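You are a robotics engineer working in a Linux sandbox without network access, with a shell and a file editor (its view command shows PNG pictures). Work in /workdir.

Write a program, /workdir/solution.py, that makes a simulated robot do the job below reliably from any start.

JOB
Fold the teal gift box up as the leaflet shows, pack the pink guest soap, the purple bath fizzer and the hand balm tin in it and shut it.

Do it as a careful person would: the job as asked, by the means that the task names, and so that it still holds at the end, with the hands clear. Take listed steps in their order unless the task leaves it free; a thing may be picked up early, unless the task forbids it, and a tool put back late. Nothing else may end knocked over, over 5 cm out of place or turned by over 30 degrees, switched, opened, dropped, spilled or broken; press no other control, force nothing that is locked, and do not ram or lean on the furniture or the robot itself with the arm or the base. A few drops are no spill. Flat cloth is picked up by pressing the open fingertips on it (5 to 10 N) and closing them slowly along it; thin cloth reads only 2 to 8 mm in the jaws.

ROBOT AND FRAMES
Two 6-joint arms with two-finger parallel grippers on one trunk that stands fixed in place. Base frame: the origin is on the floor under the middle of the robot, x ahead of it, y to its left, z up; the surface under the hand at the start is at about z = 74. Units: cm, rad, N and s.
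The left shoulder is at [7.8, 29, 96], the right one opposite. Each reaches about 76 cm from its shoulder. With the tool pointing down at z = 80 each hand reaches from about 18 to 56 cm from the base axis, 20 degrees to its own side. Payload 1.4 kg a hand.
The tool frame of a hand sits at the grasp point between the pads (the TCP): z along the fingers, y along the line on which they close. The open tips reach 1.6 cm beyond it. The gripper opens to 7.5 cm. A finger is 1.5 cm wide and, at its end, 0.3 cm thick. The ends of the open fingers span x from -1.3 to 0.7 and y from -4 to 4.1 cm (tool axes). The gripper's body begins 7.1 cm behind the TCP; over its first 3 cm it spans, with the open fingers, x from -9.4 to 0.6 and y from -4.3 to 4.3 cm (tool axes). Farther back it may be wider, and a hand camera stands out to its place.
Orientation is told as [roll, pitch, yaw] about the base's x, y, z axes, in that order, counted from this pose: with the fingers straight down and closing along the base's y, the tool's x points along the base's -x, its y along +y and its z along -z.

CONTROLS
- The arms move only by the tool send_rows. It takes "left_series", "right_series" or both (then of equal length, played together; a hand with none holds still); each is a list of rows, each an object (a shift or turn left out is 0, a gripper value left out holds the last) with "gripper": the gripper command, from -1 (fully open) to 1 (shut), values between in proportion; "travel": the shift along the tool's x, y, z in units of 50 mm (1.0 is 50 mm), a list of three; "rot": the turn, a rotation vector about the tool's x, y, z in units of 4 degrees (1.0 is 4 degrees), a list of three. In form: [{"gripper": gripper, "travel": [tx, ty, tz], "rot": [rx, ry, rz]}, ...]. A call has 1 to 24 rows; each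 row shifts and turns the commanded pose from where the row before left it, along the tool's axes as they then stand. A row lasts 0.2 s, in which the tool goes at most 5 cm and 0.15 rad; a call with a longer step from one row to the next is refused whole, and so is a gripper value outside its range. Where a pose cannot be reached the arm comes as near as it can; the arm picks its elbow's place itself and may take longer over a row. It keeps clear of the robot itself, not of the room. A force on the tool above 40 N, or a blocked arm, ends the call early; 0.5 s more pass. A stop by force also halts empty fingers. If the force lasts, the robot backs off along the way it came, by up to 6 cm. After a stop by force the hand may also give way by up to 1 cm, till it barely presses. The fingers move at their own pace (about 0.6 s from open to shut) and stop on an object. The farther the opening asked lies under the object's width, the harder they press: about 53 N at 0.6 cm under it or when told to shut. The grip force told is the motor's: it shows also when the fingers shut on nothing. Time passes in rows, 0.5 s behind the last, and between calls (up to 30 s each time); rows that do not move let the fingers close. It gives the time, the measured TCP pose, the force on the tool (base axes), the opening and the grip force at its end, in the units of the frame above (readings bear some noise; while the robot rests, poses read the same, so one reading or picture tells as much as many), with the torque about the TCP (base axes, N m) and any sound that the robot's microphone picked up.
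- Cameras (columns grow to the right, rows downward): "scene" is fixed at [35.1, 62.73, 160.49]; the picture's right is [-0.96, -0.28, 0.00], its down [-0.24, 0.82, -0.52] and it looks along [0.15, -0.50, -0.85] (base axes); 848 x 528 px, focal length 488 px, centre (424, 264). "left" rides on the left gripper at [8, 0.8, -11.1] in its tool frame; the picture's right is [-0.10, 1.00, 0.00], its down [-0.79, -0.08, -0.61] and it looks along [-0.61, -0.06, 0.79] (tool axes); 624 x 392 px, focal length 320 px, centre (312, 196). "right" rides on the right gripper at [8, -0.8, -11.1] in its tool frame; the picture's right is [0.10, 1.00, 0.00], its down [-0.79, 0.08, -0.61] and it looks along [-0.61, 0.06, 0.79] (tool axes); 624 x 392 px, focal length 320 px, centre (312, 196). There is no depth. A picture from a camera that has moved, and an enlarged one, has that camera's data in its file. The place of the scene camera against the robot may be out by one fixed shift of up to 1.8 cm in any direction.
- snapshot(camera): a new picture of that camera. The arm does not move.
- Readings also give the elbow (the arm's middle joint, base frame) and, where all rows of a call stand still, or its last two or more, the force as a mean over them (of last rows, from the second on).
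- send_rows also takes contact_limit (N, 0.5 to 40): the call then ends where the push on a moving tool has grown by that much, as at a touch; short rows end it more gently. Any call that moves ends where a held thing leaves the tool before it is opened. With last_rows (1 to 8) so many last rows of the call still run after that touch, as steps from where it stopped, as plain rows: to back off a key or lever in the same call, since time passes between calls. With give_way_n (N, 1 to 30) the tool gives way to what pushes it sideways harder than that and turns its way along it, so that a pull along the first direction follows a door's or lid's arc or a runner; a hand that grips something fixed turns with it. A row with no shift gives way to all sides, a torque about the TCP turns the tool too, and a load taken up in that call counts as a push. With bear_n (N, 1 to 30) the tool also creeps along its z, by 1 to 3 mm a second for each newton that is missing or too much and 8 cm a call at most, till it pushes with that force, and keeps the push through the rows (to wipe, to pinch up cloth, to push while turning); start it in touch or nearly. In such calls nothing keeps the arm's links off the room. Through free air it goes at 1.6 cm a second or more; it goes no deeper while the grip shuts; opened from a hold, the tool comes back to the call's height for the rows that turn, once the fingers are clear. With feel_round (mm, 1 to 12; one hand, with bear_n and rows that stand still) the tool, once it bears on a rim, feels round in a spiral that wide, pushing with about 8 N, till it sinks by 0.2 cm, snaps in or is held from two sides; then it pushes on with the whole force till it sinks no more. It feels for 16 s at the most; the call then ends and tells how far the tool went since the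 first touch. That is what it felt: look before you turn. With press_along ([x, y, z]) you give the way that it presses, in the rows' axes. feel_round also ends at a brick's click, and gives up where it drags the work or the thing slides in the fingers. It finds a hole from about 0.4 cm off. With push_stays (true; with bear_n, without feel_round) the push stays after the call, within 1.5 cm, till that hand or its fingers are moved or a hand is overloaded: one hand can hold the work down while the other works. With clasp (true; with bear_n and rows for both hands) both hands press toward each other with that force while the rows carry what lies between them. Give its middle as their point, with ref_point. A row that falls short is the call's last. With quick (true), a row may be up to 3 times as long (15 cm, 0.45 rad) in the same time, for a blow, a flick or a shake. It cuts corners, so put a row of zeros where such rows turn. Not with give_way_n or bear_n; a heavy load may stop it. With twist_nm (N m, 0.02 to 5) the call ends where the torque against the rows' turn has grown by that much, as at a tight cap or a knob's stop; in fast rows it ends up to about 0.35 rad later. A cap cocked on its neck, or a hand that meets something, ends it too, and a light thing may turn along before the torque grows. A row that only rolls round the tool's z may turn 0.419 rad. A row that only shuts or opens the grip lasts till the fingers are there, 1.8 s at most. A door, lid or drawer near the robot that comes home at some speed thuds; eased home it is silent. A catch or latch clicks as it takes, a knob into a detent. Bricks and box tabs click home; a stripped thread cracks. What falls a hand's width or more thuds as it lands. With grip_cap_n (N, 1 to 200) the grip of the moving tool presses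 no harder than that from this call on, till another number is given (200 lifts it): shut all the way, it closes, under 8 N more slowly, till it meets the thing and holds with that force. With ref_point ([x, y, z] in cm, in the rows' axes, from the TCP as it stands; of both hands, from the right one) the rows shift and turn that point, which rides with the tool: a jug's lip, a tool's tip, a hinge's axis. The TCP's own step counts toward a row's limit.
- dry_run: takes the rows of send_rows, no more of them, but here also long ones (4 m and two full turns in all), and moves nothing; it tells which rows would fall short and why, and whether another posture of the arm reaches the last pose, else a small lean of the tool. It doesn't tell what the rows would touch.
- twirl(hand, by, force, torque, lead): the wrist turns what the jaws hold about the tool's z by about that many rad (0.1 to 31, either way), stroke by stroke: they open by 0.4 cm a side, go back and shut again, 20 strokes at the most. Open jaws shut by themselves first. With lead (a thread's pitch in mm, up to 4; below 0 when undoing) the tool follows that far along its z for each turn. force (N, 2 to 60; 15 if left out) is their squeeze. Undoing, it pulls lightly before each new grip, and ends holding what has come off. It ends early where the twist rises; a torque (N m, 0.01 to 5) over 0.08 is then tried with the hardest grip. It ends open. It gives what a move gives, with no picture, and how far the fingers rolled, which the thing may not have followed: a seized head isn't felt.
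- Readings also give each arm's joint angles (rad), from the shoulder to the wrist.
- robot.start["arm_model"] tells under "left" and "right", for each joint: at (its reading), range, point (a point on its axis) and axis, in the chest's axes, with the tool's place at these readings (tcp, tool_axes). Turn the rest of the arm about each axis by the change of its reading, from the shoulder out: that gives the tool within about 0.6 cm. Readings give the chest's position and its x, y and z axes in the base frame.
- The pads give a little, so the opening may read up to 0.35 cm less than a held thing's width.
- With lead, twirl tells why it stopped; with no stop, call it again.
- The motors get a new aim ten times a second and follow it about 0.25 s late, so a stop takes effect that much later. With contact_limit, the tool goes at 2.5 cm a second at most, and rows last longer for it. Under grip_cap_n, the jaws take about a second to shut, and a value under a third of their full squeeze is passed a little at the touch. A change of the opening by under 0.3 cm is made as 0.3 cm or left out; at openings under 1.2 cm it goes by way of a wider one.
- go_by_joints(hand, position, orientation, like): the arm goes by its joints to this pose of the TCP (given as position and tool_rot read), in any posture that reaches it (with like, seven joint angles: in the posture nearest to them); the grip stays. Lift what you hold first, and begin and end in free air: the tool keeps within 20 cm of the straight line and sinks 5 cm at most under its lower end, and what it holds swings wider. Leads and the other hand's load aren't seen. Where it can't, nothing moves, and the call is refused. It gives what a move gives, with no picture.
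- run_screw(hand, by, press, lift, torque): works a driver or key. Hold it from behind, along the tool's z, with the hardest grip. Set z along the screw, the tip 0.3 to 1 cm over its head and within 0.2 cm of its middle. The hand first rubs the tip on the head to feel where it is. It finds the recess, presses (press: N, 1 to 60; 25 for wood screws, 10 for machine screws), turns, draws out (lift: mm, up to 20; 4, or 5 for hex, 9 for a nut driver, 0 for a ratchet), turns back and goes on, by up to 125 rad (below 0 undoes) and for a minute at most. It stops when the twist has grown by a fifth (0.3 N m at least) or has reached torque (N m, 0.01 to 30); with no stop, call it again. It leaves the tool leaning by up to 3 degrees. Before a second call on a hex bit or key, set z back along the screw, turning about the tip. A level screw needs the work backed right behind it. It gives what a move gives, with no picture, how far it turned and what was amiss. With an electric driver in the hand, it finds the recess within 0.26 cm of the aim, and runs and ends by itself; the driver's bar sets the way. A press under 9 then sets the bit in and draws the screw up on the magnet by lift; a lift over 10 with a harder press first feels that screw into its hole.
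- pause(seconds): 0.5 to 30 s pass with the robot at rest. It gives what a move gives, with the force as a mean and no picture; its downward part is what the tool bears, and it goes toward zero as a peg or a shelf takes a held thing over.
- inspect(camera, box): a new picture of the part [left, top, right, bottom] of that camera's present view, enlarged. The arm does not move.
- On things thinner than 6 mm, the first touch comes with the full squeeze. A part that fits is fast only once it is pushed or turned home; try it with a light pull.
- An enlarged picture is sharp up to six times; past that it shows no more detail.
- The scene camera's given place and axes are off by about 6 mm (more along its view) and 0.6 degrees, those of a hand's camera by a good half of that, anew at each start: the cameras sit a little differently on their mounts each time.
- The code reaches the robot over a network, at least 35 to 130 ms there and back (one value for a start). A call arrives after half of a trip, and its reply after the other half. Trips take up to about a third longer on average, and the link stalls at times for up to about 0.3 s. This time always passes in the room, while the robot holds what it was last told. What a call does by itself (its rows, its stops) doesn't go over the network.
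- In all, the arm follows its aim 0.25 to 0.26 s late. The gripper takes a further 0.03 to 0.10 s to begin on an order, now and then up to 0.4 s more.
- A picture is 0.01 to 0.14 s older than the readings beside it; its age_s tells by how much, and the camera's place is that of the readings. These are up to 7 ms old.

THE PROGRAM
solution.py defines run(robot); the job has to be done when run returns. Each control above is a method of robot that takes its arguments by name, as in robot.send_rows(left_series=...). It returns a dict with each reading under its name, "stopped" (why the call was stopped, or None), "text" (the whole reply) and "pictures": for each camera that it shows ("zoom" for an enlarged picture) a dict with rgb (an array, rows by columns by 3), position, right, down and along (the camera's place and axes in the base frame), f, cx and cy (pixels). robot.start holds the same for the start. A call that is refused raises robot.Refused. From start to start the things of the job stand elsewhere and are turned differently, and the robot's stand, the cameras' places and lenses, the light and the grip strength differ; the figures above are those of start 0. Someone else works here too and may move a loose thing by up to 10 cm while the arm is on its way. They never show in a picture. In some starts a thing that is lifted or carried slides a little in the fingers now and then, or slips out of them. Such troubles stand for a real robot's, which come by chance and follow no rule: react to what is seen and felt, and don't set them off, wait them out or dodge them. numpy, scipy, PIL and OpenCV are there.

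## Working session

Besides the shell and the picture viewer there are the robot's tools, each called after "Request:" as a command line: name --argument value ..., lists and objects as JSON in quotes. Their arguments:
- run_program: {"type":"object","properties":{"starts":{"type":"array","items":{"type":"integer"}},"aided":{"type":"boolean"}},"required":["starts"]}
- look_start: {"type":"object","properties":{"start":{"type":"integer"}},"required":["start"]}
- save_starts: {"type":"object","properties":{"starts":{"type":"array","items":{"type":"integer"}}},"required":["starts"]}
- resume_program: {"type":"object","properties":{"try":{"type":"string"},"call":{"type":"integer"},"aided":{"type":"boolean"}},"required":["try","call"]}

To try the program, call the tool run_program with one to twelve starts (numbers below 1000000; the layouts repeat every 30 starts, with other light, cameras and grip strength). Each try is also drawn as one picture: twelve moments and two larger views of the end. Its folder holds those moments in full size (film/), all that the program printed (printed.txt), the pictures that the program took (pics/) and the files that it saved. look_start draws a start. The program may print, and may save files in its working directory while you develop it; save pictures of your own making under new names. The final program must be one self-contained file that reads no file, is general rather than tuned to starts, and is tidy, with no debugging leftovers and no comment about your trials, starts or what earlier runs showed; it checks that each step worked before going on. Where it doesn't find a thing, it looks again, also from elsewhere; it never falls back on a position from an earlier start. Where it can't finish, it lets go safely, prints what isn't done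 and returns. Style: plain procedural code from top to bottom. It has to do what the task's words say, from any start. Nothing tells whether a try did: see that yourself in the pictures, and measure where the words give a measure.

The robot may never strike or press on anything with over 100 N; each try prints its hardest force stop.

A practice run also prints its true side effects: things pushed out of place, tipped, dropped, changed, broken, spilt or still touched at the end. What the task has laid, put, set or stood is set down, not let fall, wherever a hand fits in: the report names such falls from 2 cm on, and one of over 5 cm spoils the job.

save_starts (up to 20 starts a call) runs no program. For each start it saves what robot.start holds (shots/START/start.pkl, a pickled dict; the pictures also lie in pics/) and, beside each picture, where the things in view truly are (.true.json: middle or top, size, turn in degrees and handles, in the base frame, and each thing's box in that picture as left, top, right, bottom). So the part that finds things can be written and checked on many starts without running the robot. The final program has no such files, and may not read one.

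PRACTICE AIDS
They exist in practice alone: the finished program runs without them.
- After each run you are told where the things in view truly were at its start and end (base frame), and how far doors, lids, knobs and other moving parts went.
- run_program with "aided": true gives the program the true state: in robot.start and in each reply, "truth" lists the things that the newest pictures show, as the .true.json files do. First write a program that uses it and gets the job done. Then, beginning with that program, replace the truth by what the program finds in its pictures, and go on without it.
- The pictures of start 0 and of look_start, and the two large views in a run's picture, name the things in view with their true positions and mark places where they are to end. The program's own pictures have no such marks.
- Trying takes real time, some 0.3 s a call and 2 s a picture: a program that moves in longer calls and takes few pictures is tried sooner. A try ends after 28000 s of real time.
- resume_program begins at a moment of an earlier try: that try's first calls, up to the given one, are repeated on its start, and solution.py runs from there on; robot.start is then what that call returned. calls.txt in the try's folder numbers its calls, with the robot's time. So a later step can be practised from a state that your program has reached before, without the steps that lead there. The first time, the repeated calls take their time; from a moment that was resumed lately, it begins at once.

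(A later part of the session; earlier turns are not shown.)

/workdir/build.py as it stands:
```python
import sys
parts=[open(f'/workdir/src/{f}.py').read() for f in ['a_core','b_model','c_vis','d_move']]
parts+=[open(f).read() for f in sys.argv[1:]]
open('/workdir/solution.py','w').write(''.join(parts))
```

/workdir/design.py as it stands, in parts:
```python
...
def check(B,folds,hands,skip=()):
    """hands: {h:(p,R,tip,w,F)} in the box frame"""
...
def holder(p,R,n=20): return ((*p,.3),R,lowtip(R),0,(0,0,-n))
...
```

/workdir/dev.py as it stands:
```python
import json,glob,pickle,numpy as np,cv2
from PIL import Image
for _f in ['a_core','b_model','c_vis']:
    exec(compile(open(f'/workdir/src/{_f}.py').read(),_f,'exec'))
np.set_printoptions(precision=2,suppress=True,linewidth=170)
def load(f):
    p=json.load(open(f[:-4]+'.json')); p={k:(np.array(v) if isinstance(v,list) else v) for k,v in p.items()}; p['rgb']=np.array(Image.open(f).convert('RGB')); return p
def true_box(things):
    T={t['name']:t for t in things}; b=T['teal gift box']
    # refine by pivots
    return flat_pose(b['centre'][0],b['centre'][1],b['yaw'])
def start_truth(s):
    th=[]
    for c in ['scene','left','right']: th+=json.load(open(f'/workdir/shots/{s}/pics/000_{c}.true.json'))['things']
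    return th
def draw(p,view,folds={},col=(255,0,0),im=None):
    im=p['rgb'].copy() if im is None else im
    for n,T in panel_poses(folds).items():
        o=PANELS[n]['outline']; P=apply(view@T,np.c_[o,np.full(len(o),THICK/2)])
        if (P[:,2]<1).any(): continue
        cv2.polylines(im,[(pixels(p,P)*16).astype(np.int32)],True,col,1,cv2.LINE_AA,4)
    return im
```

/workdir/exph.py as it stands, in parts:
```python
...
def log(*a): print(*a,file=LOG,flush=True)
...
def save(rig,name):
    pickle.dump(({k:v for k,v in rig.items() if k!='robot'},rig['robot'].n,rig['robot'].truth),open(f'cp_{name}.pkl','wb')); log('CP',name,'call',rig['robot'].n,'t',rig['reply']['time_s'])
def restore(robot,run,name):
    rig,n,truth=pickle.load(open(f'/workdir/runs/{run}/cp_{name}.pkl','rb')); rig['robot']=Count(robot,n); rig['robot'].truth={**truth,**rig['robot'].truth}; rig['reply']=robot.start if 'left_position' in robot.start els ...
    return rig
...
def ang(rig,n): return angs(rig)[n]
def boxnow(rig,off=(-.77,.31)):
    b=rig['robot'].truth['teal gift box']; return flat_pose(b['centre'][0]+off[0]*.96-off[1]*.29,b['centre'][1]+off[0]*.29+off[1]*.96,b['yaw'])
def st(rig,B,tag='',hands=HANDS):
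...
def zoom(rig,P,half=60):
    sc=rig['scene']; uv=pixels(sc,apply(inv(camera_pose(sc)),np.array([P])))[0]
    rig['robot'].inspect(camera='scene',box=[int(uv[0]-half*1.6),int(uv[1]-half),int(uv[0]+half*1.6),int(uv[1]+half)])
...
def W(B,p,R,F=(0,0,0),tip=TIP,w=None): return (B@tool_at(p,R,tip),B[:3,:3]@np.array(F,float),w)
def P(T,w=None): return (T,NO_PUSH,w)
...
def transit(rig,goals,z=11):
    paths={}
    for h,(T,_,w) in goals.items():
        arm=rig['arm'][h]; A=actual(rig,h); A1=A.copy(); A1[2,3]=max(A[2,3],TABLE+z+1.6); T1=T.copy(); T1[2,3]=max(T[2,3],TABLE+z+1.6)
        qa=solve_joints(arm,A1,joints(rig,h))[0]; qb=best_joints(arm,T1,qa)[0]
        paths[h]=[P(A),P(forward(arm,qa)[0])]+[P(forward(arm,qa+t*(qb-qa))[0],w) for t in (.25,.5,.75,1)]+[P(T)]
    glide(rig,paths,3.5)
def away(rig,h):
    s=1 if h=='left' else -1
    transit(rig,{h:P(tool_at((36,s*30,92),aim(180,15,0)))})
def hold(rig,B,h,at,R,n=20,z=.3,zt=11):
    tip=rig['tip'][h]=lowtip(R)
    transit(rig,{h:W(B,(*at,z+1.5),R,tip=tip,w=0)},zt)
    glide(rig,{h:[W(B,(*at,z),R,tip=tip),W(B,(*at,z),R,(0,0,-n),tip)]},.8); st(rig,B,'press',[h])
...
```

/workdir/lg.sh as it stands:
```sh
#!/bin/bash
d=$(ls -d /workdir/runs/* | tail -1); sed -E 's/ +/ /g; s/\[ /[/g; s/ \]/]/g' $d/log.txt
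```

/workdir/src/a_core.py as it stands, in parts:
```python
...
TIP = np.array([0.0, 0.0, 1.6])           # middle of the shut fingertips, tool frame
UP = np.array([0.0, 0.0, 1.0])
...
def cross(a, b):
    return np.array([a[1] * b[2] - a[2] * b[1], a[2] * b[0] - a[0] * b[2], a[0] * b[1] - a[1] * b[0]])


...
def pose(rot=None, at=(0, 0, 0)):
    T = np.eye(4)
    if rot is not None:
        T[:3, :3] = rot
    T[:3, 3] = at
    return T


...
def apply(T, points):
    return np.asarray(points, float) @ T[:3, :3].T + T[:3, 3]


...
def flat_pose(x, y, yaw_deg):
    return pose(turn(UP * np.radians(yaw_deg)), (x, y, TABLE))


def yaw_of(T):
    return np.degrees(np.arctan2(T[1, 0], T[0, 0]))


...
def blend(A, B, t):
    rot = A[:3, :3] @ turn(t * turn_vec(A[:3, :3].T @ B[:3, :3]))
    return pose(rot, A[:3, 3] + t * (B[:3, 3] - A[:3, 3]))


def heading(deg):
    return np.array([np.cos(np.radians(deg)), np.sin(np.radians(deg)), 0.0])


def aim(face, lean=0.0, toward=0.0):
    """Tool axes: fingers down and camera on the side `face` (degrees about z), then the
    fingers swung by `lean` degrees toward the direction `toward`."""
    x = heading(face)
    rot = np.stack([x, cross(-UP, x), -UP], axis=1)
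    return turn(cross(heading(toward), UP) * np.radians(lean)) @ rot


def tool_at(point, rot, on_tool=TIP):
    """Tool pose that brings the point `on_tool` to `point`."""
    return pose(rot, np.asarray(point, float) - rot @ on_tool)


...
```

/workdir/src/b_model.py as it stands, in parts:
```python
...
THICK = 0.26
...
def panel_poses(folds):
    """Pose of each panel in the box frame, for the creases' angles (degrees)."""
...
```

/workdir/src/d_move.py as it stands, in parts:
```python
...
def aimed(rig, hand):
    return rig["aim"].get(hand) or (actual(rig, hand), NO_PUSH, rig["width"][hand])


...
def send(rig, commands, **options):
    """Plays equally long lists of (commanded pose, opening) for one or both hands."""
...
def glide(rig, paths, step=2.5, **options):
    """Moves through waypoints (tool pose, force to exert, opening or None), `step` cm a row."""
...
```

View /workdir/start0/pics/000_scene.png

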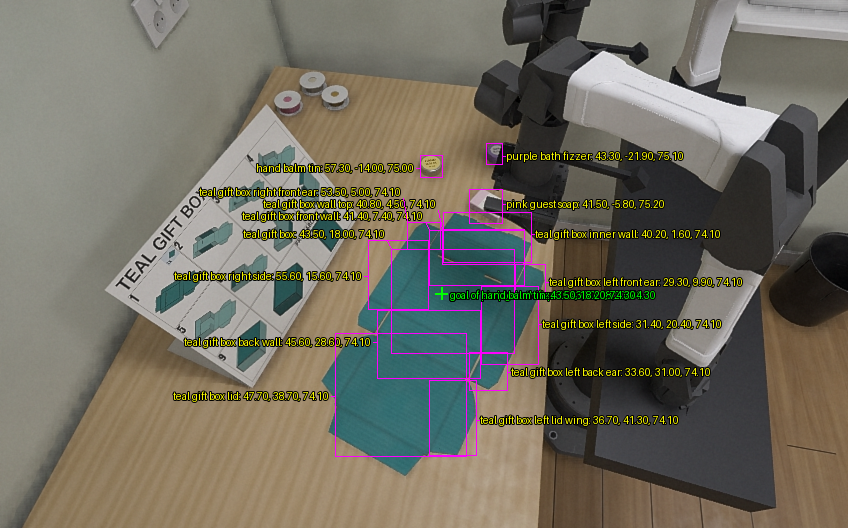

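```bash
cd /workdir; ./lg.sh; ls runs/028_start18/pics runs/028_start18/film; ls pics; cat shots/18/pics/000_scene.true.json | head -c 5000
```

```text
102 press L[0.75 10.63 0.] F[0.3 0.2 -5.9] box[0. 0.] 0 t0 side+=67.7
109 ear60 want[-8.1 -10.35 4.37] R[-9.07 -10.87 4.14] F[1.2 1.3 -0.3] box[0. 0.1] 0 t1 side-=96.9 fe-=15.1 front=-0.0 back=1.3
111 rest box[0. 0.1] 0 t0 side-=69.0 fe-=2.1 back=-0.0
115 ear100 want[-7.28 -7.86 4.69] R[-9.02 -9.09 4.2] F[1.2 2.3 -0.5] box[0. 0.1] 0 t0 side-=102.7 fe-=10.7 front=-1.3 back=0.3 top=0.5 inner=0.3
117 rest box[0. 0.1] 0 t0 side-=77.8 fe-=7.4 front=-0.0 back=-0.0
119 ear135 want[-7.95 -5.66 4.43] R[-8.72 -6.82 4.34] F[0.2 2. -1.5] box[0. 0.1] 0 t0 side-=70.9 fe-=128.4
122 rest box[0. 0.1] 0 t0 side-=64.6 fe-=67.1
125 ear160 want[-9.11 -4.54 3.98] R[-9.4 -4.77 3.88] F[-0.7 0.2 -0.] box[0. 0.1] 0 t0 side-=55.5 fe-=150.4
127 rest box[0. 0.1] 0 t0 side-=55.8 fe-=87.1
129 ear175 want[-9.98 -4.17 3.65] R[-10.32 -4.24 3.48] F[-0.4 0.1 -0.2] box[0. 0.1] 0 t0 side-=50.5 fe-=165.3
132 rest box[0. 0.1] 0 t0 side-=53.9 fe-=95.7
140 ear150 want[8.68 -4.92 4.2] R[9.18 -4.94 4.63] F[-0.5 0.2 -0.1] box[-0.1 0.] -1 t0 front=-0.9 top=0.9 inner=0.8 fe+=-0.7
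142 rest box[-0.1 0.] -1 t0 
153 press R[0.42 -11.01 0.07] F[-0.1 0.1 -7.3] box[-0.1 0.] -1 t0 fe-=84.3 front=0.0
161 ear150 want[8.68 4.92 4.2] L[8.96 5.22 4.27] F[0.4 -0.7 -0.2] box[-0.1 0.] -1 t0 side+=55.6 be+=141.3
163 rest box[-0.1 0.] -1 t0 side+=56.0 be+=71.8
171 ear150 want[-9.66 4.92 4.32] L[-12. 7.7 4.82] F[1.2 -5.5 -9.2] box[0.1 -0.] -1 t0 side-=66.6 be-=1.3
174 rest box[0.1 -0.] -1 t0 side-=69.2
CP ears call 74 t 173.8
182 end box[0.1 -0.] -1 t0 
runs/028_start18/film:
00_0s.png
01_12s.png
02_30s.png
03_44s.png
04_61s.png
05_74s.png
06_96s.png
07_109s.png
08_129s.png
09_149s.png
10_182s.png
11_182s.png

runs/028_start18/pics:
103_scene.json
103_scene.png
104_zoom.json
104_zoom.png
{"time_s": 0.0, "things": [{"name": "teal gift box", "centre": [41.6, 11.6, 74.1], "size": [19.3, 16.3, 0.3], "yaw": 17.0, "tilt": 0, "foot_top_z": [74.0, 74.3], "box": [331, 222, 482, 339]}, {"name": "pink guest soap", "centre": [29.4, -14.4, 75.2], "size": [7.8, 5.0, 2.4], "yaw": -113.0, "tilt": 0, "foot_top_z": [74.0, 76.4], "box": [361, 403, 402, 461]}, {"name": "teal gift box inside", "top": [41.5, 11.8, 74.3], "size": [16.6, 12.6], "yaw": 17.0}, {"name": "purple bath fizzer", "centre": [48.6, -14.2, 75.1], "size": [4.8, 4.8, 2.2], "yaw": 37.0, "tilt": 0, "foot_top_z": [74.0, 76.2], "box": [489, 373, 523, 409]}, {"name": "hand balm tin", "centre": [52.4, -26.2, 75.0], "size": [5.2, 5.2, 2.0], "yaw": 71.0, "tilt": 0, "foot_top_z": [74.0, 76.0], "box": [547, 436, 586, 477]}, {"name": "teal gift box left side", "centre": [29.8, 8.0, 74.1], "moves": "turns", "axis": [-0.29, 0.96, 0.0], "pivot": [32.3, 8.8, 74.1], "now": 0.0, "shut_open": [90.0, 0.0], "box": [305, 273, 384, 355]}, {"name": "teal gift box left front ear", "centre": [32.9, -2.3, 74.1], "handles": [[34.6, -4.1, 74.1]],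 "moves": "turns", "axis": [-0.96, -0.29, 0.0], "pivot": [32.0, 0.5, 74.1], "now": -0.0, "shut_open": [90.0, 0.0], "box": [357, 338, 405, 378]}, {"name": "teal gift box left back ear", "centre": [26.7, 18.3, 74.1], "handles": [[27.0, 20.8, 74.1]], "moves": "turns", "axis": [0.96, 0.29, 0.0], "pivot": [27.4, 15.5, 74.1], "now": 0.0, "shut_open": [90.0, 0.0], "box": [294, 252, 331, 287]}, {"name": "teal gift box front wall", "centre": [44.7, 1.2, 74.1], "moves": "turns", "axis": [-0.96, -0.29, 0.0], "pivot": [43.9, 3.8, 74.1], "now": -0.0, "shut_open": [90.0, 0.0], "box": [386, 281, 503, 363]}, {"name": "teal gift box back wall", "centre": [38.4, 22.0, 74.1], "moves": "turns", "axis": [0.96, 0.29, 0.0], "pivot": [39.2, 19.4, 74.1], "now": -0.0, "shut_open": [90.0, 0.0], "box": [315, 205, 423, 272]}, {"name": "teal gift box wall top", "centre": [45.6, -1.6, 74.1], "moves": "turns", "axis": [-0.96, -0.29, 0.0], "pivot": [45.5, -1.3, 74.1], "now": -0.0, "shut_open": [90.0, 0.0], "box": [407, 302, 503, 364]}, {"name": "teal gift box left lid wing", "centre": [24.5, 28.9, 74.1], "handles": [[22.6, 29.6, 74.1]], "moves": "turns", "axis": [-0.29, 0.96, 0.0], "pivot": [26.6, 29.1, 74.1], "now": 0.0, "shut_open": [90.0, 0.0], "box": [260, 202, 315, 252]}, {"name": "teal gift box inner wall", "centre": [46.4, -4.4, 74.1], "handles": [[47.0, -6.2, 74.1]], "moves": "turns", "axis": [-0.96, -0.29, 0.0], "pivot": [45.7, -1.9, 74.1], "now": -0.0, "shut_open": [90.0, 0.0], "box": [409, 305, 522, 388]}, {"name": "teal gift box lid", "centre": [35.4, 31.8, 74.1], "moves": "turns", "axis": [0.96, 0.29, 0.0], "pivot": [37.6, 24.5, 74.1], "now": 0.0, "shut_open": [90.0, 0.0], "box": [275, 176, 405, 251]}, {"name": "teal gift box right side", "centre": [53.3, 15.2, 74.1], "moves": "turns", "axis":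 [0.29, -0.96, 0.0], "pivot": [50.8, 14.4, 74.1], "now": 0.0, "shut_open": [90.0, 0.0], "box": [425, 211, 505, 279]}, {"name": "teal gift box right front ear", "centre": [56.5, 4.9, 74.1], "handles": [[56.7, 2.6, 74.1]], "moves": "turns", "axis": [-0.96, -0.29, 0.0], "pivot": [55.7, 7.7, 74.1], "now": -0.0, "shut_open": [90.0, 0.0], "box": [482, 265, 522, 303]}]}
```

```bash
cd /workdir; ls runs/001*/pics runs/002*/pics runs/003*/pics 2>/dev/null | head -60; grep -h "handles" -o shots/18/pics/000_*.true.json | wc -l; python3 - <<'E'
import json
for c in ['scene','left','right']:
    for t in json.load(open(f'/workdir/shots/0/pics/000_{c}.true.json'))['things']:
        if 'handles' in t or 'flap' in t['name']: print(c,{k:v for k,v in t.items() if k!='box'})
E
```

```text
runs/002_start0/pics:
000_left.json
000_left.png
000_right.json
000_right.png
000_scene.json
000_scene.png
001_zoom.json
001_zoom.png
002_zoom.json
002_zoom.png
003_zoom.json
003_zoom.png
004_zoom.json
004_zoom.png
005_zoom.json
005_zoom.png
006_zoom.json
006_zoom.png
007_zoom.json
007_zoom.png
008_zoom.json
008_zoom.png
009_zoom.json
009_zoom.png

runs/003_start0/pics:
000_left.json
000_left.png
000_right.json
000_right.png
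000_scene.json
000_scene.png
035_scene.json
035_scene.png
036_left.json
036_left.png
046_zoom.json
046_zoom.png
047_left.json
047_left.png
048_right.json
048_right.png
050_left.json
050_left.png
051_zoom.json
051_zoom.png
15
scene {'name': 'teal gift box left front ear', 'centre': [29.3, 9.9, 74.1], 'handles': [[29.9, 7.5, 74.1]], 'moves': 'turns', 'axis': [-0.98, 0.2, 0.0], 'pivot': [29.8, 12.8, 74.1], 'now': -0.0, 'shut_open': [90.0, 0.0]}
scene {'name': 'teal gift box inner wall', 'centre': [40.2, 1.6, 74.1], 'handles': [[39.9, -0.2, 74.1]], 'moves': 'turns', 'axis': [-0.98, 0.2, 0.0], 'pivot': [40.7, 4.1, 74.1], 'now': -0.0, 'shut_open': [90.0, 0.0]}
scene {'name': 'teal gift box left back ear', 'centre': [33.6, 31.0, 74.1], 'handles': [[35.1, 33.0, 74.1]], 'moves': 'turns', 'axis': [0.98, -0.2, 0.0], 'pivot': [32.9, 28.1, 74.1], 'now': 0.0, 'shut_open': [90.0, 0.0]}
scene {'name': 'teal gift box right front ear', 'centre': [53.5, 5.0, 74.1], 'handles': [[52.6, 2.9, 74.1]], 'moves': 'turns', 'axis': [-0.98, 0.2, 0.0], 'pivot': [54.1, 7.9, 74.1], 'now': -0.0, 'shut_open': [90.0, 0.0]}
scene {'name': 'teal gift box left lid wing', 'centre': [36.7, 41.3, 74.1], 'handles': [[35.3, 42.8, 74.1]], 'moves': 'turns', 'axis': [0.2, 0.98, 0.0], 'pivot': [38.7, 40.5, 74.1], 'now': 0.0, 'shut_open': [90.0, 0.0]}
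left {'name': 'teal gift box left front ear', 'centre': [29.3, 9.9, 74.1], 'handles': [[29.9, 7.5, 74.1]], 'moves': 'turns', 'axis': [-0.98, 0.2, 0.0], 'pivot': [29.8, 12.8, 74.1], 'now': -0.0, 'shut_open': [90.0, 0.0]}
left {'name': 'teal gift box inner wall', 'centre': [40.2, 1.6, 74.1], 'handles': [[39.9, -0.2, 74.1]], 'moves': 'turns', 'axis': [-0.98, 0.2, 0.0], 'pivot': [40.7, 4.1, 74.1], 'now': -0.0, 'shut_open': [90.0, 0.0]}
left {'name': 'teal gift box left back ear', 'centre': [33.6, 31.0, 74.1], 'handles': [[35.1, 33.0, 74.1]], 'moves': 'turns', 'axis': [0.98, -0.2, 0.0], 'pivot': [32.9, 28.1, 74.1], 'now': 0.0, 'shut_open': [90.0, 0.0]}
left {'name': 'teal gift box right front ear', 'centre': [53.5, 5.0, 74.1], 'handles': [[52.6, 2.9, 74.1]], 'moves': 'turns', 'axis': [-0.98, 0.2, 0.0], 'pivot': [54.1, 7.9, 74.1], 'now': -0.0, 'shut_open': [90.0, 0.0]}
left {'name': 'teal gift box left lid wing', 'centre': [36.7, 41.3, 74.1], 'handles': [[35.3, 42.8, 74.1]], 'moves': 'turns', 'axis': [0.2, 0.98, 0.0], 'pivot': [38.7, 40.5, 74.1], 'now': 0.0, 'shut_open': [90.0, 0.0]}
right {'name': 'teal gift box left front ear', 'centre': [29.3, 9.9, 74.1], 'handles': [[29.9, 7.5, 74.1]], 'moves': 'turns', 'axis': [-0.98, 0.2, 0.0], 'pivot': [29.8, 12.8, 74.1], 'now': -0.0, 'shut_open': [90.0, 0.0]}
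right {'name': 'teal gift box inner wall', 'centre': [40.2, 1.6, 74.1], 'handles': [[39.9, -0.2, 74.1]], 'moves': 'turns', 'axis': [-0.98, 0.2, 0.0], 'pivot': [40.7, 4.1, 74.1], 'now': -0.0, 'shut_open': [90.0, 0.0]}
right {'name': 'teal gift box left back ear', 'centre': [33.6, 31.0, 74.1], 'handles': [[35.1, 33.0, 74.1]], 'moves': 'turns', 'axis': [0.98, -0.2, 0.0], 'pivot': [32.9, 28.1, 74.1], 'now': 0.0, 'shut_open': [90.0, 0.0]}
right {'name': 'teal gift box right front ear', 'centre': [53.5, 5.0, 74.1], 'handles': [[52.6, 2.9, 74.1]], 'moves': 'turns', 'axis': [-0.98, 0.2, 0.0], 'pivot': [54.1, 7.9, 74.1], 'now': -0.0, 'shut_open': [90.0, 0.0]}
right {'name': 'teal gift box left lid wing', 'centre': [36.7, 41.3, 74.1], 'handles': [[35.3, 42.8, 74.1]], 'moves': 'turns', 'axis': [0.2, 0.98, 0.0], 'pivot': [38.7, 40.5, 74.1], 'now': 0.0, 'shut_open': [90.0, 0.0]}
```

View /workdir/runs/028_start18/pics/104_zoom.png

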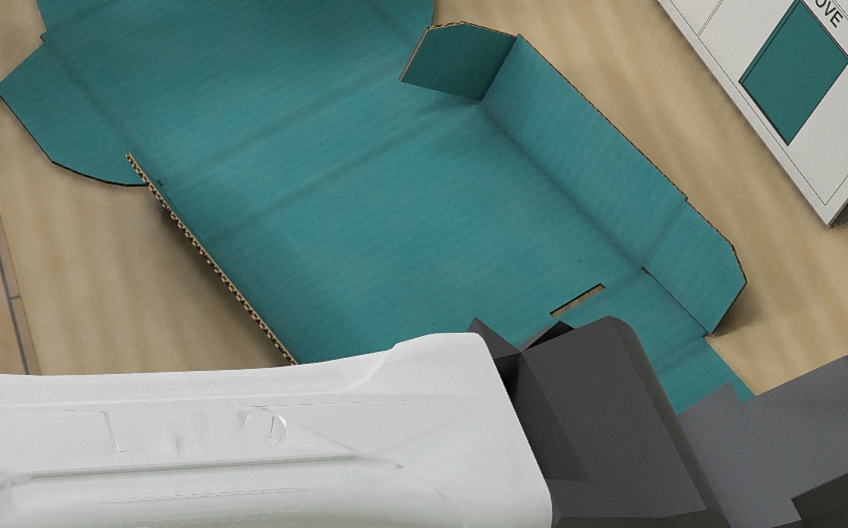

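```bash
cd /workdir; cat >> design.py <<'E'
def pinch_pose(folds,name,point,into,camera):
    z=np.array([*heading(into)[:2],0]); x=cross(UP,z); x*=np.sign(x[:2]@camera)
    return panel_poses(folds)[name]@pose(np.stack([x,cross(z,x),z],1),(*point,THICK/2))
def pin(T,w=0): return (T[:3,3],T[:3,:3],np.zeros(3),w,(0,0,0))
E
cat > t.py <<'E'
from design import *
for B in (flat_pose(39,9,0),flat_pose(43,9,0),flat_pose(43,0,0)):
  print(B[:2,3])
  for s,e,h in ((-1,-1,'right'),(1,-1,'right'),(1,1,'left'),(-1,1,'left')):
    sg='+-'[s<0]; name=('front' if e<0 else 'back')+' ear'+sg; o='left' if h=='right' else 'right'
    for a in (0,15,50,90,135):
        F={'side-':70,'side+':88,name:a}
        if s>0: T=pinch_pose(F,name,(14.3,e*10.9),180+e*25,(0,e))
        else: T=pinch_pose(F,name,(-14.3,e*10.9),0,(0,-e))
        H=holder((0,10.5),aim(90,30,270),8) if e<0 else holder((0,-10.5),aim(270,30,90),8)
        print(name,a,check(B,{k:v for k,v in F.items() if k!=name},{h:pin(T),o:H}))
E
python3 t.py
```

```text
[39.  9.]
front ear- 0 r:el2.4 m0.0j5 x20 z5.1 b1.4 MISS l:el2.1 m0.7j5 x35 z2.4 b6.8 gap16.3/11.5
front ear- 15 r:el2.3 m0.0j5 x20 z5.6 b1.7 MISS l:el2.1 m0.7j5 x35 z2.4 b6.8 gap14.2/12.5
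front ear- 50 r:el2.1 m0.5j5 x17 z6.6 b2.5 l:el2.1 m0.7j5 x35 z2.4 b6.8 gap13.5/13.3
front ear- 90 r:el1.8 m1.0j3 x17 z7.2 b3.1 l:el2.1 m0.7j5 x35 z2.4 b6.8 gap10.6/9.8
front ear- 135 r:el1.7 m0.9j3 x17 z6.5 b2.2 l:el2.1 m0.7j5 x35 z2.4 b6.8 gap4.2/4.3
front ear+ 0 r:el1.1 m0.7j3 x45 z6.6 b1.8 l:el2.1 m0.7j5 x35 z2.4 b6.8 gap12.6/11.5
front ear+ 15 r:el1.2 m0.9j3 x43 z6.7 b1.8 l:el2.1 m0.7j5 x35 z2.4 b6.8 gap12.3/11.1
front ear+ 50 r:el1.4 m1.1j3 x34 z6.7 b1.7 l:el2.1 m0.7j5 x35 z2.4 b6.8 gap12.2/10.8
front ear+ 90 r:el1.3 m0.9j3 x31 z6.7 b1.7 l:el2.1 m0.7j5 x35 z2.4 b6.8 gap9.9/9.2
front ear+ 135 r:el0.5 m0.2j3 x35 z6.7 b1.5 l:el2.1 m0.7j5 x35 z2.4 b6.8 gap1.6/0.5
back ear+ 0 l:el1.5 m0.7j5 x45 z6.6 b1.8 r:el1.8 m1.1j4 x35 z2.4 b6.7 gap13.7/11.5
back ear+ 15 l:el1.6 m0.9j3 x43 z6.7 b1.8 r:el1.8 m1.1j4 x35 z2.4 b6.7 gap13.5/11.1
back ear+ 50 l:el1.8 m1.2j3 x34 z6.7 b1.8 r:el1.8 m1.1j4 x35 z2.4 b6.7 gap13.4/10.8
back ear+ 90 l:el1.9 m1.2j3 x31 z6.7 b1.8 r:el1.8 m1.1j4 x35 z2.4 b6.7 gap11.0/9.2
back ear+ 135 l:el1.6 m0.8j3 x35 z6.7 b1.6 r:el1.8 m1.1j4 x35 z2.4 b6.7 gap2.5/0.5
back ear- 0 l:el2.8 m0.2j5 x20 z5.1 b1.4 r:el1.8 m1.1j4 x35 z2.4 b6.7 gap12.2/11.5
back ear- 15 l:el2.8 m0.4j5 x20 z5.6 b1.7 r:el1.8 m1.1j4 x35 z2.4 b6.7 gap12.8/12.5
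back ear- 50 l:el2.6 m1.0j5 x17 z6.6 b2.5 r:el1.8 m1.1j4 x35 z2.4 b6.7 gap14.2/13.3
back ear- 90 l:el2.4 m1.3j3 x17 z7.2 b3.1 r:el1.8 m1.1j4 x35 z2.4 b6.7 gap11.5/9.8
back ear- 135 l:el2.4 m1.3j3 x17 z6.5 b2.2 r:el1.8 m1.1j4 x35 z2.4 b6.7 gap5.1/4.3
[43.  9.]
front ear- 0 r:el2.2 m0.0j5 x24 z5.1 b1.4 MISS l:el1.9 m0.7j5 x39 z2.4 b6.8 gap15.0/11.5
front ear- 15 r:el2.2 m0.0j5 x24 z5.6 b1.7 MISS l:el1.9 m0.7j5 x39 z2.4 b6.8 gap13.1/12.5
front ear- 50 r:el2.0 m0.6j5 x21 z6.6 b2.5 l:el1.9 m0.7j5 x39 z2.4 b6.8 gap13.5/13.3
front ear- 90 r:el1.7 m1.0j3 x21 z7.2 b3.1 l:el1.9 m0.7j5 x39 z2.4 b6.8 gap10.6/9.8
front ear- 135 r:el1.5 m0.9j3 x21 z6.5 b2.2 l:el1.9 m0.7j5 x39 z2.4 b6.8 gap4.2/4.3
front ear+ 0 r:el0.6 m0.4j3 x49 z6.6 b1.8 l:el1.9 m0.7j5 x39 z2.4 b6.8 gap12.7/11.5
front ear+ 15 r:el0.9 m0.7j3 x47 z6.7 b1.8 l:el1.9 m0.7j5 x39 z2.4 b6.8 gap12.4/11.1
front ear+ 50 r:el1.2 m0.9j3 x38 z6.7 b1.7 l:el1.9 m0.7j5 x39 z2.4 b6.8 gap12.3/10.8
front ear+ 90 r:el1.0 m0.8j3 x35 z6.7 b1.7 l:el1.9 m0.7j5 x39 z2.4 b6.8 gap10.0/9.2
front ear+ 135 r:el0.5 m0.2j3 x39 z6.7 b1.5 MISS l:el1.9 m0.7j5 x39 z2.4 b6.8 gap2.6/0.5
back ear+ 0 l:el1.2 m0.6j3 x49 z6.6 b1.8 r:el1.6 m1.1j4 x39 z2.4 b6.7 gap13.8/11.5
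back ear+ 15 l:el1.4 m0.8j3 x47 z6.7 b1.8 r:el1.6 m1.1j4 x39 z2.4 b6.7 gap13.6/11.1
back ear+ 50 l:el1.6 m1.1j3 x38 z6.7 b1.8 r:el1.6 m1.1j4 x39 z2.4 b6.7 gap13.4/10.8
back ear+ 90 l:el1.7 m1.1j3 x35 z6.7 b1.8 r:el1.6 m1.1j4 x39 z2.4 b6.7 gap11.0/9.2
back ear+ 135 l:el1.3 m0.8j3 x39 z6.7 b1.6 r:el1.6 m1.1j4 x39 z2.4 b6.7 gap2.5/0.5
back ear- 0 l:el2.7 m0.2j5 x24 z5.1 b1.4 r:el1.6 m1.1j4 x39 z2.4 b6.7 gap12.2/11.5
back ear- 15 l:el2.6 m0.5j5 x24 z5.6 b1.7 r:el1.6 m1.1j4 x39 z2.4 b6.7 gap12.8/12.5
back ear- 50 l:el2.4 m1.1j5 x21 z6.6 b2.5 r:el1.6 m1.1j4 x39 z2.4 b6.7 gap14.2/13.3
back ear- 90 l:el2.3 m1.3j3 x21 z7.2 b3.1 r:el1.6 m1.1j4 x39 z2.4 b6.7 gap11.6/9.8
back ear- 135 l:el2.2 m1.3j3 x21 z6.5 b2.2 r:el1.6 m1.1j4 x39 z2.4 b6.7 gap5.2/4.3
[43.  0.]
front ear- 0 r:el2.5 m0.0j5 x24 z5.1 b1.4 MISS l:el1.8 m0.9j5 x39 z2.4 b6.8 gap12.7/11.5
front ear- 15 r:el2.5 m0.2j5 x24 z5.6 b1.7 l:el1.8 m0.9j5 x39 z2.4 b6.8 gap12.5/12.5
front ear- 50 r:el2.3 m0.8j5 x21 z6.6 b2.5 l:el1.8 m0.9j5 x39 z2.4 b6.8 gap13.8/13.3
front ear- 90 r:el2.1 m1.2j3 x21 z7.2 b3.1 l:el1.8 m0.9j5 x39 z2.4 b6.8 gap11.0/9.8
front ear- 135 r:el1.9 m1.1j3 x21 z6.5 b2.2 l:el1.8 m0.9j5 x39 z2.4 b6.8 gap4.6/4.3
front ear+ 0 r:el1.0 m0.6j3 x49 z6.6 b1.8 l:el1.8 m0.9j5 x39 z2.4 b6.8 gap13.2/11.5
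front ear+ 15 r:el1.2 m0.8j3 x47 z6.7 b1.8 l:el1.8 m0.9j5 x39 z2.4 b6.8 gap13.0/11.1
front ear+ 50 r:el1.5 m1.1j3 x38 z6.7 b1.7 l:el1.8 m0.9j5 x39 z2.4 b6.8 gap12.9/10.8
front ear+ 90 r:el1.4 m1.0j3 x35 z6.7 b1.7 l:el1.8 m0.9j5 x39 z2.4 b6.8 gap10.5/9.2
front ear+ 135 r:el0.9 m0.5j3 x39 z6.7 b1.5 l:el1.8 m0.9j5 x39 z2.4 b6.8 gap2.0/0.5
back ear+ 0 l:el1.0 m0.6j3 x49 z6.6 b1.8 r:el1.8 m0.9j5 x39 z2.4 b6.7 gap13.2/11.5
back ear+ 15 l:el1.2 m0.8j3 x47 z6.7 b1.8 r:el1.8 m0.9j5 x39 z2.4 b6.7 gap13.0/11.1
back ear+ 50 l:el1.5 m1.1j3 x38 z6.7 b1.8 r:el1.8 m0.9j5 x39 z2.4 b6.7 gap12.9/10.8
back ear+ 90 l:el1.4 m1.0j3 x35 z6.7 b1.8 r:el1.8 m0.9j5 x39 z2.4 b6.7 gap10.5/9.2
back ear+ 135 l:el0.9 m0.5j3 x39 z6.7 b1.6 r:el1.8 m0.9j5 x39 z2.4 b6.7 gap2.0/0.5
back ear- 0 l:el2.5 m0.0j5 x24 z5.1 b1.4 MISS r:el1.8 m0.9j5 x39 z2.4 b6.7 gap12.7/11.5
back ear- 15 l:el2.5 m0.2j5 x24 z5.6 b1.7 r:el1.8 m0.9j5 x39 z2.4 b6.7 gap12.5/12.5
back ear- 50 l:el2.3 m0.8j5 x21 z6.6 b2.5 r:el1.8 m0.9j5 x39 z2.4 b6.7 gap13.8/13.3
back ear- 90 l:el2.1 m1.2j3 x21 z7.2 b3.1 r:el1.8 m0.9j5 x39 z2.4 b6.7 gap11.0/9.8
back ear- 135 l:el1.9 m1.1j3 x21 z6.5 b2.2 r:el1.8 m0.9j5 x39 z2.4 b6.7 gap4.6/4.3
```

```bash
cd /workdir; cat >> exph.py <<'E'
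def pinch_pose(folds,name,point,into,camera):
    z=np.array([*heading(into)[:2],0]); x=cross(UP,z); x*=np.sign(x[:2]@camera)
    return panel_poses(folds)[name]@pose(np.stack([x,cross(z,x),z],1),(*point,THICK/2))
def back_off(T,d): return T@pose(None,(0,0,-d))
def grip(rig,h,w,cap=None,rows=1):
    T,F,_=aimed(rig,h); rig['aim'][h]=(T,F,w)
    send(rig,{h:[(rig['command'][h],w)]*rows},**({'grip_cap_n':cap} if cap else {}))
    log('  grip',h,rig['reply'][h+'_grip_width'],rig['reply'][h+'_gripper_force'])
def see(rig): rig['robot'].snapshot(camera='scene')
def drag_by_wall(rig,B,B2,h,v=4):
    G=pinch_pose({'side-':ang(rig,'side-')},'side-',(-14.5,v),0,(0,1 if h=='left' else -1)); rig['tip'][h]=TIP
    transit(rig,{h:P(back_off(B@G,4),4)},8); glide(rig,{h:[P(B@G)]},1.5); grip(rig,h,0,25); st(rig,B,'pinched',[h])
    glide(rig,{h:[P(blend(B,B2,t)@G) for t in np.linspace(0,1,5)]},1.2); st(rig,B2,'dragged',[h])
    grip(rig,h,3); glide(rig,{h:[P(back_off(B2@G,4))]},2); st(rig,B2,'left',[h])
def twist_ear(rig,B,h,s,e,tops,lean=15,a0=0,side=86):
    sg='+-'[s<0]; name=('front' if e<0 else 'back')+' ear'+sg; rig['tip'][h]=TIP; S=ang(rig,'side'+sg)
    def G(a,S): return B@(pinch_pose({'side+':S,name:a},name,(14.4,e*10.9),180+e*lean,(0,e)) if s>0 else pinch_pose({'side-':S,name:a},name,(-14.4,e*10.9),0,(0,-e)))
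    T=G(a0,side); T[:3,3]=G(0,S)[:3,3]
    transit(rig,{h:P(back_off(T,4),4)},8); glide(rig,{h:[P(T)]},1.5); st(rig,B,'around',[h]); grip(rig,h,0,20); st(rig,B,'pinched',[h])
    a=a0
    for top in tops:
        glide(rig,{h:[P(G(x,side)) for x in np.linspace(a,top,int(abs(top-a)/15)+2)]},1.5); st(rig,B,f'to{top}',[h]); a=top
    grip(rig,h,3); glide(rig,{h:[P(back_off(G(a,side),4))]},2); st(rig,B,'left',[h])
E
cat > exp.py <<'E'

def run(robot):
    rig=restore(robot,'027_start18','sides'); B=boxnow(rig)
    away(rig,'left'); away(rig,'right')
    drag_by_wall(rig,B,flat_pose(40,10,0),'left'); see(rig); B=boxnow(rig); log(B[:3,3],yaw_of(B))
    save(rig,'dragged')
    hold(rig,B,'left',(0,11.5),aim(90,35,270),8)
    twist_ear(rig,B,'right',-1,-1,(45,90,125,75),a0=20)
    twist_ear(rig,B,'right',1,-1,(45,90,125,75),lean=18)
    transit(rig,{'right':W(B,(0,-14,12),aim(250,30,70))})
    away(rig,'left')
    hold(rig,B,'right',(0,-11.5),aim(270,35,90),8)
    twist_ear(rig,B,'left',1,1,(45,90,125,75),lean=12)
    twist_ear(rig,B,'left',-1,1,(45,90,125,75),a0=10)
    away(rig,'left'); transit(rig,{'right':P(tool_at((32,-30,92),aim(230,0,0)))})
    see(rig); zoom(rig,apply(B,(0,0,2)),90); st(rig,B,'end',[])
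    save(rig,'ears')
E
python3 build.py exph.py exp.py
```

```text
(no output)
```

Request:
resume_program --try "027_start18" --call 45 --aided true

```text
start 18: the program ran to its end; ended at 209 s after 56 calls; force stops 1, the hardest at 52 N; side effects: none; picture: runs/029_start18/film.png
truly, at the start (base frame, cm): teal gift box middle [41.6, 11.6, 74.1], turned 17.0 degrees; pink guest soap middle [29.4, -14.4, 75.2], turned -113.0 degrees; teal gift box inside top [41.5, 11.8, 74.3], turned 17.0 degrees; purple bath fizzer middle [48.6, -14.2, 75.1], turned 37.0 degrees; hand balm tin middle [52.4, -26.2, 75.0], turned 71.0 degrees; teal gift box left side middle [29.8, 8.0, 74.1], turned to 0.0 degrees (shut 90.0, open 0.0); teal gift box left front ear middle [32.9, -2.3, 74.1], turned to -0.0 degrees (shut 90.0, open 0.0); teal gift box left back ear middle [26.7, 18.3, 74.1], turned to 0.0 degrees (shut 90.0, open 0.0); teal gift box front wall middle [44.7, 1.2, 74.1], turned to -0.0 degrees (shut 90.0, open 0.0); teal gift box back wall middle [38.4, 22.0, 74.1], turned to -0.0 degrees (shut 90.0, open 0.0); teal gift box wall top middle [45.6, -1.6, 74.1], turned to -0.0 degrees (shut 90.0, open 0.0); teal gift box left lid wing middle [24.5, 28.9, 74.1], turned to 0.0 degrees (shut 90.0, open 0.0); teal gift box inner wall middle [46.4, -4.4, 74.1], turned to -0.0 degrees (shut 90.0, open 0.0); teal gift box lid middle [35.4, 31.8, 74.1], turned to 0.0 degrees (shut 90.0, open 0.0); teal gift box right side middle [53.3, 15.2, 74.1], turned to 0.0 degrees (shut 90.0, open 0.0); teal gift box right front ear middle [56.5, 4.9, 74.1], turned to -0.0 degrees (shut 90.0, open 0.0)
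truly, at the end (base frame, cm): teal gift box middle [41.1, 10.2, 74.2], turned -4.0 degrees; pink guest soap middle [29.4, -14.4, 75.2], turned -113.0 degrees; teal gift box inside top [41.1, 10.4, 74.3], turned -4.0 degrees; purple bath fizzer middle [48.6, -14.2, 75.1], turned 37.0 degrees; hand balm tin middle [52.4, -26.2, 75.0], turned 71.0 degrees; teal gift box left back ear middle [33.6, 20.0, 77.6], turned to 61.2 degrees (shut 90.0, open 0.0); teal gift box left lid wing middle [31.5, 32.5, 74.2], turned to 1.4 degrees (shut 90.0, open 0.0); teal gift box lid middle [42.7, 31.3, 74.1], turned to 0.1 degrees (shut 90.0, open 0.0); teal gift box back wall middle [41.9, 21.0, 74.2], turned to -0.1 degrees (shut 90.0, open 0.0); teal gift box lid flap middle [43.4, 41.1, 74.2], turned to 0.1 degrees (shut 90.0, open 0.0); teal gift box right back ear middle [52.6, 20.1, 76.6], turned to -0.2 degrees (shut 90.0, open 0.0); teal gift box left side middle [30.5, 11.0, 76.6], turned to 69.2 degrees (shut 90.0, open 0.0); teal gift box right lid wing middle [53.9, 30.7, 74.2], turned to 1.3 degrees (shut 90.0, open 0.0); teal gift box right side middle [51.7, 9.4, 76.6], turned to 66.3 degrees (shut 90.0, open 0.0); teal gift box inner wall middle [39.8, -6.5, 74.2], turned to -0.0 degrees (shut 90.0, open 0.0); teal gift box wall top middle [40.0, -3.6, 74.2], turned to 0.2 degrees (shut 90.0, open 0.0)
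truly, parts that move: teal gift box left side turns from 90 (shut) to 0 (open) degrees: 0 at the start, 0 to 85.4 on the way, 69.2 at the end; teal gift box left front ear turns from 90 (shut) to 0 (open) degrees: -0 at the start, -1.3 to -0 on the way, -1.3 at the end; teal gift box left back ear turns from 90 (shut) to 0 (open) degrees: 0 at the start, -1.3 to 120.6 on the way, 61.2 at the end; teal gift box front wall turns from 90 (shut) to 0 (open) degrees: -0 at the start, -0 to 2 on the way, 0 at the end; teal gift box back wall turns from 90 (shut) to 0 (open) degrees: -0 at the start, -1.4 to 1.7 on the way, -0.1 at the end; teal gift box wall top turns from 90 (shut) to 0 (open) degrees: -0 at the start, -0 to 0.2 on the way, 0.2 at the end; teal gift box left lid wing turns from 90 (shut) to 0 (open) degrees: 0 at the start, 0 to 1.4 on the way, 1.4 at the end; teal gift box inner wall turns from 90 (shut) to 0 (open) degrees: -0 at the start, -0 to -0 on the way, -0 at the end
```

```bash
cd /workdir; ./lg.sh; ls runs/029*/pics
```

```text
 grip left 0.23 24.8
104 pinched L[-10.9 3.93 3.03] F[-0.2 0.3 0.5] box[0.1 -0.1] -1 t0 side-=68.8 back=-0.2 side+=67.6
106 dragged L[-10.67 3.82 3.12] F[-0.1 0.1 -1.6] box[0.4 -0.] 0 t0 side-=67.6 side+=67.3
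 grip left 3.04 0.0
108 left L[-12.41 4.18 6.51] F[-1.8 0.1 3.3] box[0.4 -0.] 0 t0 
[40.37 9.97 74.] 0.0
CP dragged call 55 t 107.9
113 press L[-0.33 11.75 -0.08] F[0.3 -0.1 -6.6] box[0. 0.] 0 t0 
 STOP 116.3 None ['right hand out of reach, approached as far as the arm can: row 14 (row 14: joint 6 at its end (1 is at the shoulder); short by 1.0 cm and 0.035 rad)']
 STOP 117.1 None ['right hand out of reach, approached as far as the arm can: row 1 (row 1: joint 6 at its end (1 is at the shoulder); short by 0.7 cm and 0.017 rad)']
117 around R[-11.12 -11.68 7.77] F[-0.2 0. -0.1] box[0. 0.] 0 t0 
 grip right 0.0 24.1
120 pinched R[-11.16 -11.75 7.68] F[-0.3 -0.1 0.2] box[0. 0.] 0 t0 
 STOP 121.3 None ['right hand out of reach, approached as far as the arm can: row 3 (row 3: joint 6 at its end (1 is at the shoulder); short by 1.2 cm and 0.017 rad)']
121 to45 R[-10.01 -11.66 5.52] F[-0.2 0.1 -0.4] box[0. 0.] 0 t0 
124 to90 R[-6.46 -7.63 3.62] F[-0.4 -0.5 -0.3] box[0. 0.] 0 t0 
126 to125 R[-6.89 -5.79 3.59] F[-0.1 -0.3 -0.6] box[0. 0.] 0 t0 
129 to75 R[-6.84 -8.52 3.07] F[0.1 -0.2 1.2] box[0. 0.] 0 t0 
 grip right 3.0 0.0
131 left R[-6.95 -8.72 6.96] F[-0.3 -0.4 1.6] box[0. 0.] 0 t0 
 MISS right 1.1 [0.52 1.23 0.51 1.28 1.27 -1.02]
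 MISS right 0.7 [0.54 1.36 0.4 1.26 1.27 -1.]
136 around R[11.1 -10.74 3.12] F[-0.3 -0.1 -0.4] box[0. 0.] 0 t0 
 grip right 0.23 57.5
139 pinched R[10.91 -10.25 2.91] F[0.2 -0.4 -0.1] box[0.5 -0.1] 1 t0 back=0.1 side+=86.7 fe+=2.6
142 to45 R[8.72 -9.8 3.03] F[-0.4 -0.3 1.2] box[0.3 -0.1] 1 t0 side+=84.9 fe+=46.3
144 to90 R[7.41 -7.79 3.32] F[0.1 -0.2 0.4] box[0.1 -0.1] 0 t0 side+=84.3 fe+=90.0
 MISS right 1.0 [0.68 1.29 0.51 1.29 1.83 1.28]
146 to125 R[6.89 -6.76 3.06] F[0. -0.1 0.5] box[-0.5 -0.2] -3 t0 back=-0.8 lid=0.6 side+=85.3 fe+=122.0
 MISS right 1.0 [0.68 1.29 0.51 1.29 1.83 1.28]
 MISS right 29.1 [0.67 2.03 0.06 1.51 1.76 0.83]
 MISS right 29.1 [0.66 2.03 0.06 1.51 1.71 0.6]
 MISS right 29.1 [0.64 2.03 0.06 1.51 1.65 0.37]
 STOP 148.9 stopped in row 10 (right hand): the force on the tool passed its limit at 52 N (the readings are from after the stop); the commanded pose is now the measured one []
149 to75 R[5.7 -7.69 1.79] F[0. -0. -0.] box[-0.5 -0.1] -3 t2 back=1.7 lid=0.3 side+=91.1 fe+=98.5
 grip right 2.96 0.0
151 left R[6.11 -9.26 4.93] F[-1.4 -0.1 6.6] box[-0.5 0.1] -3 t0 back=-0.0 lid=0.0 side+=66.3 fe+=64.2
164 press R[-0.29 -11.7 -0.08] F[0.3 0.1 -7.2] box[-0.5 0.1] -3 t0 front=-0.0 fe+=62.9
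169 around L[12.71 9.86 5.52] F[0.9 0.9 -7.3] box[-0.5 0.1] -3 t0 
 grip left 0.0 42.9
172 pinched L[12.6 9.81 5.17] F[0.7 1.1 -6.4] box[-0.5 0.1] -3 t0 
174 to45 L[8.95 9.17 5.12] F[0.6 1.1 -5.4] box[-0.5 0.1] -3 t0 
177 to90 L[8.22 7.3 5.26] F[0.6 1. -6.] box[-0.5 0.1] -3 t0 
179 to125 L[8.78 5.71 5.71] F[0.3 0.7 -7.1] box[-0.5 0.1] -3 t0 
181 to75 L[8.29 7.9 5.14] F[0.2 1. -5.1] box[-0.5 0.1] -3 t0 
 grip left 3.0 0.0
183 left L[7.55 8.33 8.72] F[-0.3 1.1 -4.] box[-0.5 0.1] -3 t0 
188 around L[-10.12 10.02 4.1] F[1. -1.1 -10.3] box[-0.5 0.1] -3 t0 
 grip left 0.23 19.8
192 pinched L[-10.12 10.08 3.98] F[0.5 -0.7 -8.2] box[-0.6 0.2] -3 t0 side-=82.6 be-=8.3
194 to45 L[-8.48 9.89 4.18] F[1.1 -0.4 -6.8] box[-0.2 0.3] -4 t1 side-=85.4 be-=41.4 front=0.9 back=-1.3 lid=-0.3
197 to90 L[-7.9 8.56 4.44] F[1.1 -0.8 -7.1] box[-0.2 0.3] -4 t2 side-=85.0 be-=86.3 front=1.8
199 to125 L[-8.25 7.51 4.43] F[1.2 -1.1 -6.3] box[-0.2 0.3] -4 t2 side-=84.3 be-=120.6
201 to75 L[-7.86 9.14 4.35] F[1.3 -1.3 -7.2] box[-0.2 0.3] -4 t1 side-=85.4 be-=73.3 front=1.4
 grip left 3.04 0.0
203 left L[-6.34 8.55 8.49] F[-0.4 -0.1 -6.3] box[-0.2 0.3] -4 t0 side-=69.2 be-=61.2 front=0.1 back=-0.2 lid=0.1
209 end box[-0.1 0.3] -4 t0 
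CP ears call 101 t 209.2
074_scene.json
074_scene.png
129_scene.json
129_scene.png
130_zoom.json
130_zoom.png
```

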